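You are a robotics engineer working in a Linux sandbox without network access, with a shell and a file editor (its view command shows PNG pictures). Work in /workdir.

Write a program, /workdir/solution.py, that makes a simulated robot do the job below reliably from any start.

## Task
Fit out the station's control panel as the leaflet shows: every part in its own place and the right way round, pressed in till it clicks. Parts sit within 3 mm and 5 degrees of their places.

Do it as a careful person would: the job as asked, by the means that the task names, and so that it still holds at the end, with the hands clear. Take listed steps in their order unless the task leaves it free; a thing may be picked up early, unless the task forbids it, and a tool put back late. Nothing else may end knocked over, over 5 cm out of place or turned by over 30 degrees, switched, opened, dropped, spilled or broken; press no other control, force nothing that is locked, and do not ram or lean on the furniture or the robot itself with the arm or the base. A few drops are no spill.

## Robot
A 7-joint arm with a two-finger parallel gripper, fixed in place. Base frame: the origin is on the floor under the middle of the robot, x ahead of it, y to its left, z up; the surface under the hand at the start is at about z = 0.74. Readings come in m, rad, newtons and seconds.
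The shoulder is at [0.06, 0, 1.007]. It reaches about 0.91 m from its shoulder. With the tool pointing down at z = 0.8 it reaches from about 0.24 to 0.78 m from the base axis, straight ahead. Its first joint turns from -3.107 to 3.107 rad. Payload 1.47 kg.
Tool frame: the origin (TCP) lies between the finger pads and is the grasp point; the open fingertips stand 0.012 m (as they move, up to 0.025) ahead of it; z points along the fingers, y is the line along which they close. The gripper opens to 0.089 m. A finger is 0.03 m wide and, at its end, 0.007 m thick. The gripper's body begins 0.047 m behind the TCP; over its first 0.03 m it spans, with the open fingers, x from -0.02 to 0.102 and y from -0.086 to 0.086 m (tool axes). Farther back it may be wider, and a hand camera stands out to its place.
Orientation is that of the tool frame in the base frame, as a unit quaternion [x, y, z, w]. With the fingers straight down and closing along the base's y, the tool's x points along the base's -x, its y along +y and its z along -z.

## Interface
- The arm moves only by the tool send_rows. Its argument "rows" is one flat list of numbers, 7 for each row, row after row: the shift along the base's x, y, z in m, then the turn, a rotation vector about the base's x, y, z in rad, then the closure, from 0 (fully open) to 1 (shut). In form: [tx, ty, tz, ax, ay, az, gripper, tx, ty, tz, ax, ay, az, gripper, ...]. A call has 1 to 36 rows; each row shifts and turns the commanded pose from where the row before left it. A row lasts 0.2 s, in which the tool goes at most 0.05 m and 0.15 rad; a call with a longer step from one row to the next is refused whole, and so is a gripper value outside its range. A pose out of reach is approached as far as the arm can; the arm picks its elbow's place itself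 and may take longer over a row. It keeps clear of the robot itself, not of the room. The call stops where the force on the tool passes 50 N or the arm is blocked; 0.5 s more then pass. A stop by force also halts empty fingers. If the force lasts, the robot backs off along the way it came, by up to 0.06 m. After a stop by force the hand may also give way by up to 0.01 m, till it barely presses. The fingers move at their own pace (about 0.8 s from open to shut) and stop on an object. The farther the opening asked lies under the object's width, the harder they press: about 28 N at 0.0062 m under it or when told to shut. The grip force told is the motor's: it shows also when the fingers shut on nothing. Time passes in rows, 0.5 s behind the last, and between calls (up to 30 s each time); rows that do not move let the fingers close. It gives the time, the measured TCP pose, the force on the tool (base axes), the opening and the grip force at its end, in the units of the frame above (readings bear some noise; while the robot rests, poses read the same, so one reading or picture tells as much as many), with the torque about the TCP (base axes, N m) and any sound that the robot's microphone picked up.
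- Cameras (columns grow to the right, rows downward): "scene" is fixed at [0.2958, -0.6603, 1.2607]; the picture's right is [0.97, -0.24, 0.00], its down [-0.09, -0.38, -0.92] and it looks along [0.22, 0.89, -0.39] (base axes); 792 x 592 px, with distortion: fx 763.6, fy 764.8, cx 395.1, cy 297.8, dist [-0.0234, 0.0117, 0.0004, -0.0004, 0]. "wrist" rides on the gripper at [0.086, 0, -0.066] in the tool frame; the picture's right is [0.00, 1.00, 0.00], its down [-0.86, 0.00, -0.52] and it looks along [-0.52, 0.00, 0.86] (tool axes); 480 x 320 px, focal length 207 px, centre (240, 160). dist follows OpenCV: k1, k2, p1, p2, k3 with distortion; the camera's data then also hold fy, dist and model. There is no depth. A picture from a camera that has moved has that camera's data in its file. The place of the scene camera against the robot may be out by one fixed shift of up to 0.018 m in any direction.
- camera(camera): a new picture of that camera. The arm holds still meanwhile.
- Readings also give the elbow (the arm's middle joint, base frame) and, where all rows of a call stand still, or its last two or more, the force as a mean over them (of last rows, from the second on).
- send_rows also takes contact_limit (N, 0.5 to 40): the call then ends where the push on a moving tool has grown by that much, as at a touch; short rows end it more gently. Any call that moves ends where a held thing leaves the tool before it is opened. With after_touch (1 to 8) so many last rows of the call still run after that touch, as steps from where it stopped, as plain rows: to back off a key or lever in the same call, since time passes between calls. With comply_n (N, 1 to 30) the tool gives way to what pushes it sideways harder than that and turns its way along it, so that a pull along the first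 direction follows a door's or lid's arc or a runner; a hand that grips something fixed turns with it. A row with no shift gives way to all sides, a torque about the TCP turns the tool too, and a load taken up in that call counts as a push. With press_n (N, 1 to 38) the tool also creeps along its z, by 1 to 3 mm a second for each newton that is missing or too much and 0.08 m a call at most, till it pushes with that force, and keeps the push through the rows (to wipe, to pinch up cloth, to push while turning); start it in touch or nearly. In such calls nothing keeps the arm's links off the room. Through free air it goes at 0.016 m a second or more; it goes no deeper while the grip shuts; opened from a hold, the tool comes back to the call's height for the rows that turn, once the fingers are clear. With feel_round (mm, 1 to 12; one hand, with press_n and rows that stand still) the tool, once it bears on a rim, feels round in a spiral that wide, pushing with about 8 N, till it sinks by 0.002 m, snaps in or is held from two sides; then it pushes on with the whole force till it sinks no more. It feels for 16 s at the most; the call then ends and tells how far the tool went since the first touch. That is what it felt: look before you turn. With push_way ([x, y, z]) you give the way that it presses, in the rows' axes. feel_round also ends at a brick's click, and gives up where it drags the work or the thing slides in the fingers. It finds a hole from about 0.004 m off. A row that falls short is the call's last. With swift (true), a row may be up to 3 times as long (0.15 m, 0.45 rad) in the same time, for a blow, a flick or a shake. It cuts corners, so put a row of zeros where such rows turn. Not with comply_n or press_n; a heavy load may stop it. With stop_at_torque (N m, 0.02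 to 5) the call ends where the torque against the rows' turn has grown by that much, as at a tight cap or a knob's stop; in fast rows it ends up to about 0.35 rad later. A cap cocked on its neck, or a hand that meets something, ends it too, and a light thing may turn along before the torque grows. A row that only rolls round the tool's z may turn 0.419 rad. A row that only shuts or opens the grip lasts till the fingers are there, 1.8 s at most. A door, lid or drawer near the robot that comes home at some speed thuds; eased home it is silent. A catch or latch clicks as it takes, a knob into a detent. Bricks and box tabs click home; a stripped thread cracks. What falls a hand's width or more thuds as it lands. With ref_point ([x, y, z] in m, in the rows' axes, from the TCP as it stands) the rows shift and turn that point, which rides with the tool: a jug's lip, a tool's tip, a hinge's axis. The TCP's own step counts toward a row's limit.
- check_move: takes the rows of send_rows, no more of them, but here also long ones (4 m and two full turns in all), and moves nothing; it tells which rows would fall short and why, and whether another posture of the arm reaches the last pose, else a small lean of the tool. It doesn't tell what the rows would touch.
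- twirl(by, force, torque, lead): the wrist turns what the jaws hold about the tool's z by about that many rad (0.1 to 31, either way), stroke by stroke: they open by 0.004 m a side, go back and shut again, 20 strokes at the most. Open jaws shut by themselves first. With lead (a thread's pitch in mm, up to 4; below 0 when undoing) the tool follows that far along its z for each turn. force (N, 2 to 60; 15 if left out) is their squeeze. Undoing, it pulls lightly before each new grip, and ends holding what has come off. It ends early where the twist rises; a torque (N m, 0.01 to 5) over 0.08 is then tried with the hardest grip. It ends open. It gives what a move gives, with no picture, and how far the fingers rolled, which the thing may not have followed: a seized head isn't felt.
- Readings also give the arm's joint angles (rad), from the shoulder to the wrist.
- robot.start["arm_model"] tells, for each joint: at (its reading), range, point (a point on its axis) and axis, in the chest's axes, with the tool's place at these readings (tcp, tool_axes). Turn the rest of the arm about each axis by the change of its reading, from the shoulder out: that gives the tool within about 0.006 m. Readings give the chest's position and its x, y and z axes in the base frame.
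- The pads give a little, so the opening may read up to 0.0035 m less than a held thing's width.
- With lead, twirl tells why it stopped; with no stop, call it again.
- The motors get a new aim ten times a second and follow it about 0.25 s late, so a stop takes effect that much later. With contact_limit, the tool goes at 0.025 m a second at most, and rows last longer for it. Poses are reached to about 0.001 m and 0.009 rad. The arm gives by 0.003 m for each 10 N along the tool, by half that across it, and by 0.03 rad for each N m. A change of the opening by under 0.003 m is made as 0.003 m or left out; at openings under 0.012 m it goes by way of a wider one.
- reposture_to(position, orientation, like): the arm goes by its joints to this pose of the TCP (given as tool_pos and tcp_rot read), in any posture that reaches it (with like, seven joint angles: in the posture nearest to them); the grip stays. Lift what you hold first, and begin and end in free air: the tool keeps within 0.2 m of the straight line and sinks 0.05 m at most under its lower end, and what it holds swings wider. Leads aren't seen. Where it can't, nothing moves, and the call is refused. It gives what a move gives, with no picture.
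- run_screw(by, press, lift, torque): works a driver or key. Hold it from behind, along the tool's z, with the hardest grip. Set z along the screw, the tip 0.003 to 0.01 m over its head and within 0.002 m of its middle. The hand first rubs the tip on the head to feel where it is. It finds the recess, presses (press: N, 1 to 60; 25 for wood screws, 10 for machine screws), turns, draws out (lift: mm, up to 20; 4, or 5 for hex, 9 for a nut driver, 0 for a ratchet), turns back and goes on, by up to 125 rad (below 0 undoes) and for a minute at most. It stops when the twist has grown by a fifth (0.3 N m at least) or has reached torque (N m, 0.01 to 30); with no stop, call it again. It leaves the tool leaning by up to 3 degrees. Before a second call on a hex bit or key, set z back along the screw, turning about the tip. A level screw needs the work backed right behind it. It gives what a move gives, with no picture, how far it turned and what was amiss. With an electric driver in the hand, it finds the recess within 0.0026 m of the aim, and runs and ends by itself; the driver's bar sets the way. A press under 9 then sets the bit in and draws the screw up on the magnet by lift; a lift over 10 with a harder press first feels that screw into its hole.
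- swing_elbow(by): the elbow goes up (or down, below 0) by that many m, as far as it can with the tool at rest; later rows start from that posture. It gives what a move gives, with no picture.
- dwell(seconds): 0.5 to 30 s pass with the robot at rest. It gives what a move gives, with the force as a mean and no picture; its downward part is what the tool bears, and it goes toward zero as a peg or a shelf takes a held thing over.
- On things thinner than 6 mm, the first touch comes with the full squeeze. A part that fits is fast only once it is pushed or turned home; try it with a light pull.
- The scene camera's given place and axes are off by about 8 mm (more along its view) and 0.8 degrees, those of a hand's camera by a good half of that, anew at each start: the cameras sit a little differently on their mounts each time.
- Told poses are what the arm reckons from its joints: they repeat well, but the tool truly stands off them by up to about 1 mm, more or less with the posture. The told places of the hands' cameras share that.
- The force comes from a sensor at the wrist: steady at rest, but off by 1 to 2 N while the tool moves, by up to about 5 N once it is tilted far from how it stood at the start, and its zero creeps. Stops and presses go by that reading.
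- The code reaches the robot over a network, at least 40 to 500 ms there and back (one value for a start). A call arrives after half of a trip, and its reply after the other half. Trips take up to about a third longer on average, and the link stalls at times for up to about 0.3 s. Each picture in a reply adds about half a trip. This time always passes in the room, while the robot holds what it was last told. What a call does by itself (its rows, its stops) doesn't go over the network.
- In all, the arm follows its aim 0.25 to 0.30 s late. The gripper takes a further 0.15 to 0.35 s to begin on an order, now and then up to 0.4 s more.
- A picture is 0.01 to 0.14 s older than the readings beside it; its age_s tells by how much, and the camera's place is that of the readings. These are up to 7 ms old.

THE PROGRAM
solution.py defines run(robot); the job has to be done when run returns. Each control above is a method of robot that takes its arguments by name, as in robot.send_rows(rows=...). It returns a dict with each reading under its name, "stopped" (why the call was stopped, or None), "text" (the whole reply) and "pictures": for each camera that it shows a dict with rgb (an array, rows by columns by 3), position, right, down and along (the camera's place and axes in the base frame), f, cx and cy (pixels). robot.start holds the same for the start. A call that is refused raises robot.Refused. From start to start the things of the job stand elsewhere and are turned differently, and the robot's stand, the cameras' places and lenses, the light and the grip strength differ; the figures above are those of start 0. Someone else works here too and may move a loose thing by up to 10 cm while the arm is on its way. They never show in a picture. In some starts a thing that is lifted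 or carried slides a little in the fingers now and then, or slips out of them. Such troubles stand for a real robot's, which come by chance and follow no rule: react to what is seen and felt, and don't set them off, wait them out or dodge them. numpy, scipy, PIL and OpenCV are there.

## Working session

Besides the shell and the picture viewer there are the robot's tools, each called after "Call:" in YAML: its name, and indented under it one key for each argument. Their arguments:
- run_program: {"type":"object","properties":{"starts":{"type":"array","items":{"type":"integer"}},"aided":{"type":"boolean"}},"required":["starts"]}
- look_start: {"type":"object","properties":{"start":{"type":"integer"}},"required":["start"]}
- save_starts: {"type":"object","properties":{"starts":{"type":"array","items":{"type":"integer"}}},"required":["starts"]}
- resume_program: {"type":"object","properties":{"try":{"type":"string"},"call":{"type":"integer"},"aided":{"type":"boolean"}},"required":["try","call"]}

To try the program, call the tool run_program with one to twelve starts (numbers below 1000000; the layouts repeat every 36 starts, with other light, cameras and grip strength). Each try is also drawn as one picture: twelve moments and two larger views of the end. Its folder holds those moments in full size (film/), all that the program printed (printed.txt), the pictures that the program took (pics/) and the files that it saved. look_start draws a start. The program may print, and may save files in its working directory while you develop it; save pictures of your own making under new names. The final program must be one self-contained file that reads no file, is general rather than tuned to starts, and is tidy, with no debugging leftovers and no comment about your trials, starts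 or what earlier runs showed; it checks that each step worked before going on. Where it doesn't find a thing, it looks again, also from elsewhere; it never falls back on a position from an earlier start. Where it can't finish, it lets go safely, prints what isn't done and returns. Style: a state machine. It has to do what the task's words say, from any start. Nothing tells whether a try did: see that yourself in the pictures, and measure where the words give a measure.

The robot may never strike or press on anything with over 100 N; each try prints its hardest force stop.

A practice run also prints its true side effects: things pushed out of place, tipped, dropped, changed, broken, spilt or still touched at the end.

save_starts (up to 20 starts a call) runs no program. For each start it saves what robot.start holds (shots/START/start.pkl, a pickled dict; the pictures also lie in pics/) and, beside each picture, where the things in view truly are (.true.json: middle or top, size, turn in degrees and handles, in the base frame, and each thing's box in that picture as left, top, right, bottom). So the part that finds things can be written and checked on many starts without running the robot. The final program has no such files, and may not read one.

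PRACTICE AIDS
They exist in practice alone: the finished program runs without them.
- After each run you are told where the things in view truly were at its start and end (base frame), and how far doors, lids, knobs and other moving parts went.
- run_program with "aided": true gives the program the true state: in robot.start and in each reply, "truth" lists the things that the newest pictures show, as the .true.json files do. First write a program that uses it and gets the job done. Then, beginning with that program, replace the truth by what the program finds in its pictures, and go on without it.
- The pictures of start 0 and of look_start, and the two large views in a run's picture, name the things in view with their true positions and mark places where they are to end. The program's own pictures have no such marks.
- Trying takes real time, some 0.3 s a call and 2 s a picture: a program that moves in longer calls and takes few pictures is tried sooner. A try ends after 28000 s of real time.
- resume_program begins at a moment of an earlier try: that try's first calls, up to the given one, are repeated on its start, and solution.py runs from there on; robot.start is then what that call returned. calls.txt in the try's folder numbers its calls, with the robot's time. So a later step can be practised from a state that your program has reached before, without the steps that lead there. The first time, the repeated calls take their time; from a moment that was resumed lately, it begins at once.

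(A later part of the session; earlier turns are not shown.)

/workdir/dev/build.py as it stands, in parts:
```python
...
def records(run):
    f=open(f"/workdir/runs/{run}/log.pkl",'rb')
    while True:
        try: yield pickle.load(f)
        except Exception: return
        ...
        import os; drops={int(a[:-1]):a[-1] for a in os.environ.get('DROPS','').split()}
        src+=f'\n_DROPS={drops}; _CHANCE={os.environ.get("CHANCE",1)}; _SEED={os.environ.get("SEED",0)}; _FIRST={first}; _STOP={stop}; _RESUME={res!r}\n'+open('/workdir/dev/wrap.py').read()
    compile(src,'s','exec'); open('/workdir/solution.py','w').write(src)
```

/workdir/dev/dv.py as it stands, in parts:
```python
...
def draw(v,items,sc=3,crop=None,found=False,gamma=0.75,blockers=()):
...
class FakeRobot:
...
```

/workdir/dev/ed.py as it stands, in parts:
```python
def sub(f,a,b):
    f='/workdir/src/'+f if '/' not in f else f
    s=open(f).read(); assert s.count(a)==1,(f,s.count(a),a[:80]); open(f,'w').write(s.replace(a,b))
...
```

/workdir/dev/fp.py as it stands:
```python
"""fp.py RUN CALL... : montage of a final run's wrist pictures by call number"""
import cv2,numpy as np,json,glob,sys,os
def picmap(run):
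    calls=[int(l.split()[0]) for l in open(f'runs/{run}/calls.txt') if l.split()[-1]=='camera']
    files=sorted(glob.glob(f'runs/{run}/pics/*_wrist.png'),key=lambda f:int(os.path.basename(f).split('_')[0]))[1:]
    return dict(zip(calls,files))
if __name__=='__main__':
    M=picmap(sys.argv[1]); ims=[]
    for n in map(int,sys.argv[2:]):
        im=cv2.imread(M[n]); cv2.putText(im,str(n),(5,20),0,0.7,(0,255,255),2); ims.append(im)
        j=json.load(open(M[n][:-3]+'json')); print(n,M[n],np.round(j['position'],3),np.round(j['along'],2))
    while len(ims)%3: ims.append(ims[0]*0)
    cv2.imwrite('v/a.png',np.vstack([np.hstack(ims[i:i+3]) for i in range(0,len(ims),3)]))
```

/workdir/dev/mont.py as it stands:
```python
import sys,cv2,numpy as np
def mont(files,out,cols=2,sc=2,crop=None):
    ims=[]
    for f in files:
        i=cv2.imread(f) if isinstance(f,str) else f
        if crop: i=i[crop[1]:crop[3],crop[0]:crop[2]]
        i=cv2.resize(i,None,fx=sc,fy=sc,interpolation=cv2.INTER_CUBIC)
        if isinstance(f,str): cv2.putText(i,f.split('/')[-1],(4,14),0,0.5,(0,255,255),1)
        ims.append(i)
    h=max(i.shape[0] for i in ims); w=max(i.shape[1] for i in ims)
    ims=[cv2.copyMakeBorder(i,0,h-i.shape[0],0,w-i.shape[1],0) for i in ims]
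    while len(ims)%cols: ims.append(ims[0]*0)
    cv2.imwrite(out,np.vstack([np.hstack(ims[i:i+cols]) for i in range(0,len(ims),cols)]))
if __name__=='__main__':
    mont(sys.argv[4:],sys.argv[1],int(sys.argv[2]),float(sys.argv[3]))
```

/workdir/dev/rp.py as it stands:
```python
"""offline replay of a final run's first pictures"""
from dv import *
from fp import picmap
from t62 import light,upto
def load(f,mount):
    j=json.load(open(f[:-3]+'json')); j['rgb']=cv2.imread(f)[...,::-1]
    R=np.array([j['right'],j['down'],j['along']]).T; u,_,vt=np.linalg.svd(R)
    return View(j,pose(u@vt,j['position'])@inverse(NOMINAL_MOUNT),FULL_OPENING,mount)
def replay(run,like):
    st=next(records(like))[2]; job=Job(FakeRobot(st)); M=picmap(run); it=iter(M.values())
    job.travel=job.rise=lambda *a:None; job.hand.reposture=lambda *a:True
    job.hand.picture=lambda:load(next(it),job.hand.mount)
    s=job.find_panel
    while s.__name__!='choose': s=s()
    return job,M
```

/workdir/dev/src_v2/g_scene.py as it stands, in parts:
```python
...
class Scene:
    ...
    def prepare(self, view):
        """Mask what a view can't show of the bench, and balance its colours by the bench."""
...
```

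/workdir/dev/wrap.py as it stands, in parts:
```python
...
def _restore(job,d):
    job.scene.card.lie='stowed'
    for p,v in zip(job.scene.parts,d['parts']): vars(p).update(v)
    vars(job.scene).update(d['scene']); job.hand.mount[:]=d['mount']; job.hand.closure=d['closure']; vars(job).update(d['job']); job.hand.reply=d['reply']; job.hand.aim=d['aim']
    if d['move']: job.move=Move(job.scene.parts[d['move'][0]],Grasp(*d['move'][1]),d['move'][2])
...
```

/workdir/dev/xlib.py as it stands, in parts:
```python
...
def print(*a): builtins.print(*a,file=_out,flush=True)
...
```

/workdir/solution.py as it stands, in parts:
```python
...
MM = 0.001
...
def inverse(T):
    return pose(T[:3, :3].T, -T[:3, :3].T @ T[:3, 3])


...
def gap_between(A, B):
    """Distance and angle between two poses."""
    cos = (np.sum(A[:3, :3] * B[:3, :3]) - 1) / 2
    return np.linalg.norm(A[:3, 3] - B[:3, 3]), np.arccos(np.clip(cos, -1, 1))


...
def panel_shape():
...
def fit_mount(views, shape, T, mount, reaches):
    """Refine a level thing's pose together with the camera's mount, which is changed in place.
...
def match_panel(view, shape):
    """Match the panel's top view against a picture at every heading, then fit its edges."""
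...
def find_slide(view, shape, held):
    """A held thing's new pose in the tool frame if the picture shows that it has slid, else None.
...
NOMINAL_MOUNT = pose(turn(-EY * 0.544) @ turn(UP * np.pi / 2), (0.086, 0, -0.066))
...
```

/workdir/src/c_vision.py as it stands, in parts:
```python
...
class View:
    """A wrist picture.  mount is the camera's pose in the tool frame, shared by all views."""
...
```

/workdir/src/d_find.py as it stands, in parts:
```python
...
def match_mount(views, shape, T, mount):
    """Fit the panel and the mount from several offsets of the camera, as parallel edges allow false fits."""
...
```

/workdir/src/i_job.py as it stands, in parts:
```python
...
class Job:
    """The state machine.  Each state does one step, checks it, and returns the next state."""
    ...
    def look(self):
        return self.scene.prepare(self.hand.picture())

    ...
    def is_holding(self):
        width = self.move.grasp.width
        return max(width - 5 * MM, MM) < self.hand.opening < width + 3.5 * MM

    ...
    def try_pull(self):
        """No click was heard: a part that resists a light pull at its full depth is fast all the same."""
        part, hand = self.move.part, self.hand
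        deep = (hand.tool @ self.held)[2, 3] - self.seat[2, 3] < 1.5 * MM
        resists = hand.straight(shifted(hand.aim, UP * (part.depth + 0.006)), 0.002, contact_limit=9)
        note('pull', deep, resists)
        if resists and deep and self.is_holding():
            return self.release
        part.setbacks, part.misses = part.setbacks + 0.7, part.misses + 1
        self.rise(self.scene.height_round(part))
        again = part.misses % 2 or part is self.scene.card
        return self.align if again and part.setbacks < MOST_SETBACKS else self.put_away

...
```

```bash
cd /workdir && cat > dev/t76.py <<'EOF'
from rp import *
from dv import _restore
ims=[]
for r in records('022_start57'):
    if r[0]=='start': job=Job(FakeRobot(r[2]))
    if r[0]=='call' and 690<r[1]<732 and r[4].get('heard'): print(r[1],r[4]['heard'])
    if r[0]=='pic' and 700<r[1]<740:
        _restore(job,r[3]); v=job.scene.prepare(View(r[2]['wrist'],job.hand.tool,job.hand.opening,job.hand.mount)); print(r[1],job.move.part.name)
        im=draw(v,[(job.move.part.shape,job.seat)],sc=2)[120:520,240:720].copy(); cv2.putText(im,str(r[1]),(5,25),0,0.8,(0,0,255),2); ims.append(im)
ims=ims[:6]; ims+=[ims[0]*0]*(6-len(ims))
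cv2.imwrite('v/a.png',np.vstack([np.hstack(ims[:3]),np.hstack(ims[3:])]))
EOF
rm -f v/a.png; python dev/t76.py
```

```text
705 yellow fuse carrier
707 yellow fuse carrier
718 yellow fuse carrier
720 yellow fuse carrier
731 yellow fuse carrier
733 white fuse carrier
```

View /workdir/v/a.png

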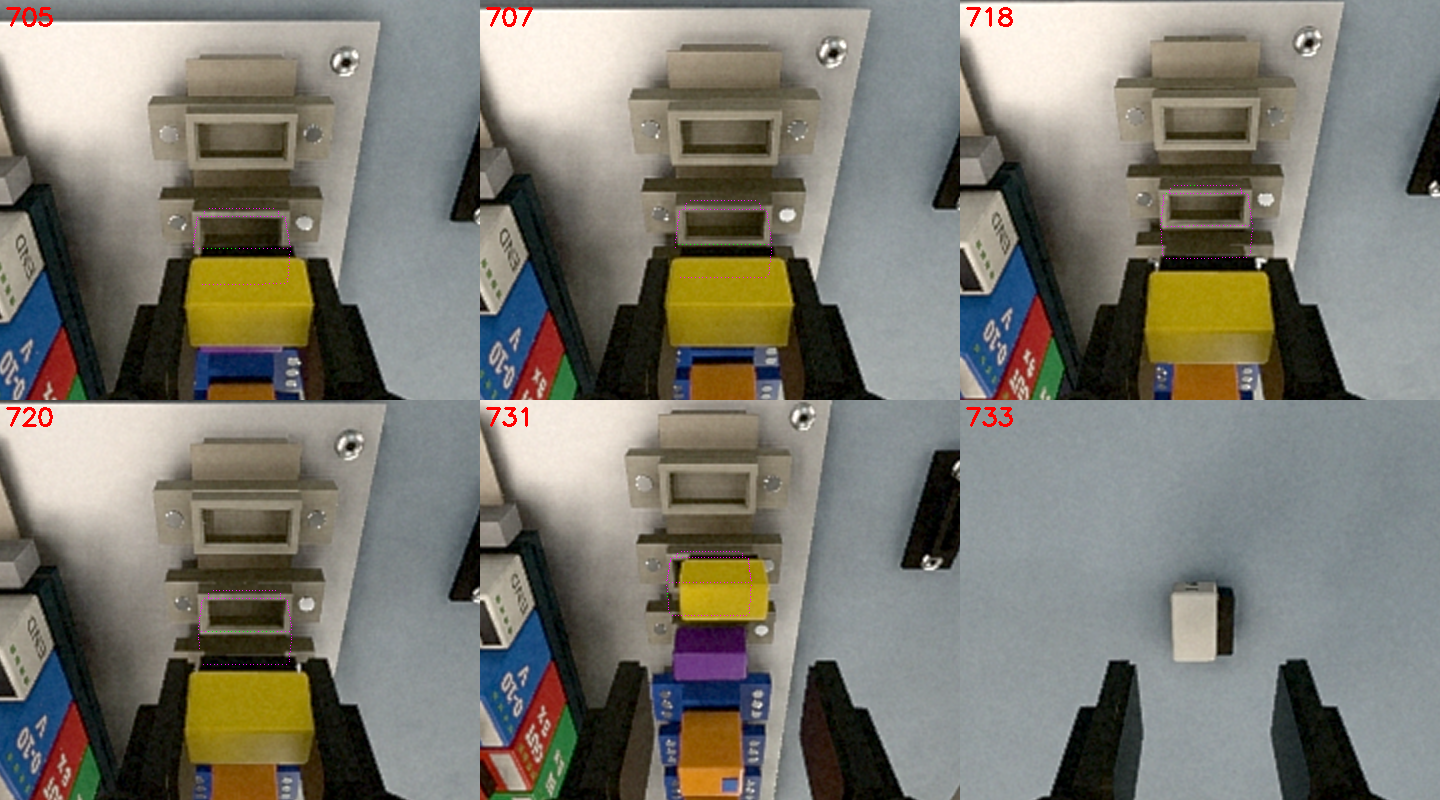

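```bash
cd /workdir && cat > /tmp/e.py <<'EOF'
import sys; sys.path.insert(0,'/workdir/dev')
from ed import *
sub('i_job.py','''        """No click was heard: a part that resists a light pull at its full depth is fast all the same."""
        part, hand = self.move.part, self.hand
        deep = (hand.tool @ self.held)[2, 3] - self.seat[2, 3] < 1.5 * MM
''','''        """No click was heard: the part counts as fast only if it is in its seat, unslid, and resists a light pull."""
        part, hand = self.move.part, self.hand
        deep = gap_between(hand.tool @ self.held, self.seat)[0] < 2 * MM
''')
sub('i_job.py','''        if resists and deep and self.is_holding():
''','''        if resists and deep and self.is_holding() and find_slide(self.look(), part.shape, self.held) is None:
''')
EOF
python /tmp/e.py; python dev/build.py final; awk 'length>120' solution.py; cat dev/last.py; rm -f v/a.png; python dev/last.py 034; python dev/episodes.py 034 0 11
```

```text
import sys; sys.path.insert(0,'dev')
from fp import *
ims=[]
for d in sorted(glob.glob(f'runs/{sys.argv[1]}_*')):
    run=os.path.basename(d); M=picmap(run); im=cv2.imread(M[max(M)])
    c=cv2.resize(im[60:280,130:350],None,fx=1.6,fy=1.6,interpolation=cv2.INTER_CUBIC); cv2.putText(c,run[4:],(5,20),0,0.7,(0,255,255),2); ims.append(c)
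while len(ims)%4: ims.append(ims[0]*0)
cv2.imwrite('v/a.png',np.vstack([np.hstack(ims[i:i+4]) for i in range(0,len(ims),4)]))
034_start126 155 [(66, 68, 1), (404, 412, 7), (429, 437, 7), (490, 498, 7), (655, 662, 6)]
034_start127 133 []
034_start128 153 [(332, 334, 1)]
034_start129 160 [(296, 303, 6), (375, 383, 7), (444, 452, 7), (464, 472, 7), (569, 577, 7)]
034_start130 157 [(87, 95, 7), (317, 324, 6), (586, 594, 7), (633, 641, 7)]
034_start131 137 [(311, 318, 6)]
034_start132 133 []
034_start133 137 []
034_start134 214 [(97, 105, 7), (135, 142, 6), (170, 181, 9), (793, 800, 6), (959, 967, 7)]
034_start135 154 [(460, 469, 7), (608, 616, 7)]
034_start136 148 [(487, 495, 7), (530, 538, 7)]
034_start137 705 []
```

View /workdir/v/a.png

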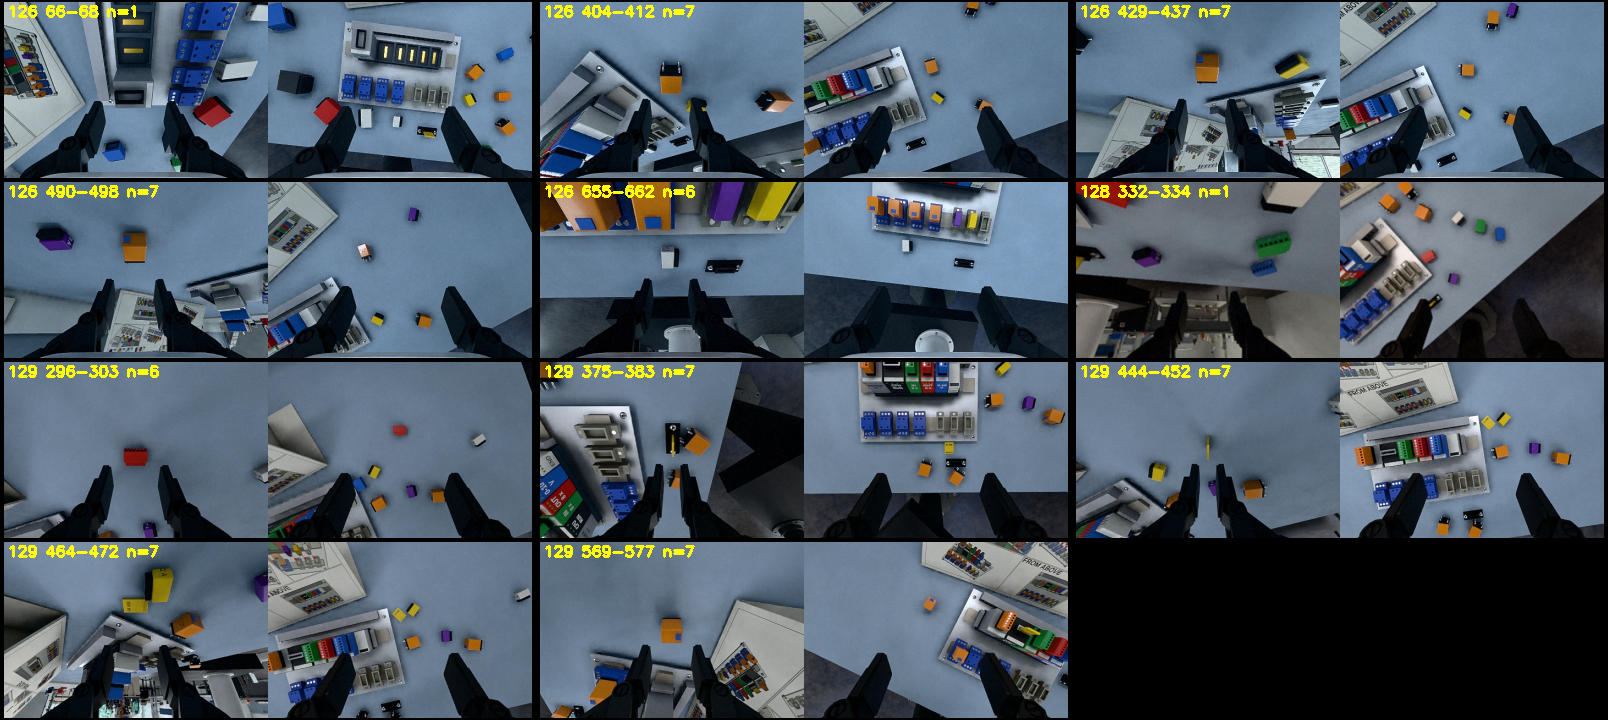

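```bash
cd /workdir && cp solution.py dev/final_v4.py; rm -f v/a.png; python dev/last.py 034; cat > dev/t77.py <<'EOF'
from rp import *
run=sys.argv[1]; a,b=int(sys.argv[2]),int(sys.argv[3])
M=picmap(run); m=NOMINAL_MOUNT.copy(); sh=panel_shape()
views=[load(f,m) for f in list(M.values())[:13]]
T0,score=match_panel(views[0],sh)
T,share=match_mount(views[:8],sh,T0,m)
T,share=fit_mount(views[1:],sh,T,m,(6, 4, 3, 2, 2, 1.5)); print(share)
out=[]
for c,f in M.items():
    if a<=c<=b:
        v=load(f,m); p=1000*(inverse(T)@v.tool)[:3,3]
        out.append('%d(%d %d %d)'%(c,*np.round(p)))
print(' '.join(out))
EOF
python dev/t77.py 034_start134 180 800
```

```text
0.8661304623867694
181(-350 -135 220) 188(-430 -85 230) 195(-371 -42 231) 197(-390 -67 102) 203(7 37 152) 205(7 38 85) 213(7 35 123) 216(-315 33 82) 221(-333 -11 53) 227(-340 -18 86) 232(-344 -22 68) 238(-339 -16 101) 243(37 39 146) 245(37 38 83) 253(37 35 122) 256(-239 -102 86) 261(-264 -31 67) 267(-256 -28 101) 272(68 39 146) 274(68 39 84) 282(67 35 122) 284(-188 -158 85) 289(-265 -31 59) 295(-253 -28 92) 300(93 38 137) 302(93 38 80) 310(92 35 117) 312(401 116 88) 317(203 -79 58) 325(206 -60 87) 330(252 -65 55) 337(226 -59 97) 342(-86 44 142) 344(-86 43 133) 351(-86 43 176) 353(266 6 87) 358(283 -4 56) 365(262 8 98) 371(-1 43 148) 373(-2 43 134) 380(-2 43 178) 382(396 -100 83) 387(398 -60 54) 393(381 -55 87) 398(283 -4 56) 405(265 7 96) 410(31 43 141) 412(30 43 132) 419(31 43 175) 421(364 1 85) 426(278 -12 55) 432(262 -4 88) 437(282 -4 55) 444(265 7 97) 449(61 43 141) 451(61 43 132) 458(61 43 175) 460(99 -163 107) 465(-38 43 151) 467(-39 44 143) 474(-38 43 181) 476(481 -187 81) 482(398 -59 52) 488(385 -53 87) 493(380 -49 61) 499(397 -59 101) 504(-122 -60 95) 506(-122 -60 86) 515(-120 -65 124) 517(319 121 87) 522(250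 24 58) 529(245 25 83) 534(245 26 54) 540(245 26 81) 545(245 25 52) 551(245 25 81) 556(245 26 52) 562(245 25 81) 567(245 27 53) 573(245 26 81) 578(244 25 51) 584(245 26 81) 589(244 26 52) 595(245 26 81) 600(245 27 51) 606(245 26 81) 611(245 25 52) 617(245 26 81) 622(244 26 52) 628(245 26 81) 633(244 25 52) 639(245 26 81) 644(245 25 52) 650(245 25 81) 655(244 26 52) 661(245 26 81) 666(245 25 51) 672(245 25 81) 677(245 25 52) 683(245 25 81) 688(245 25 52) 694(245 26 80) 699(245 26 52) 705(245 26 81) 710(245 26 51) 716(244 26 81) 721(245 26 52) 727(245 25 82) 732(244 25 51) 738(245 25 80) 743(245 25 52) 749(245 26 81) 754(245 25 52) 760(244 26 81) 765(245 25 52) 771(245 26 81) 776(245 26 52) 782(244 25 82) 787(245 26 52) 793(245 25 81) 800(216 -47 220)
```

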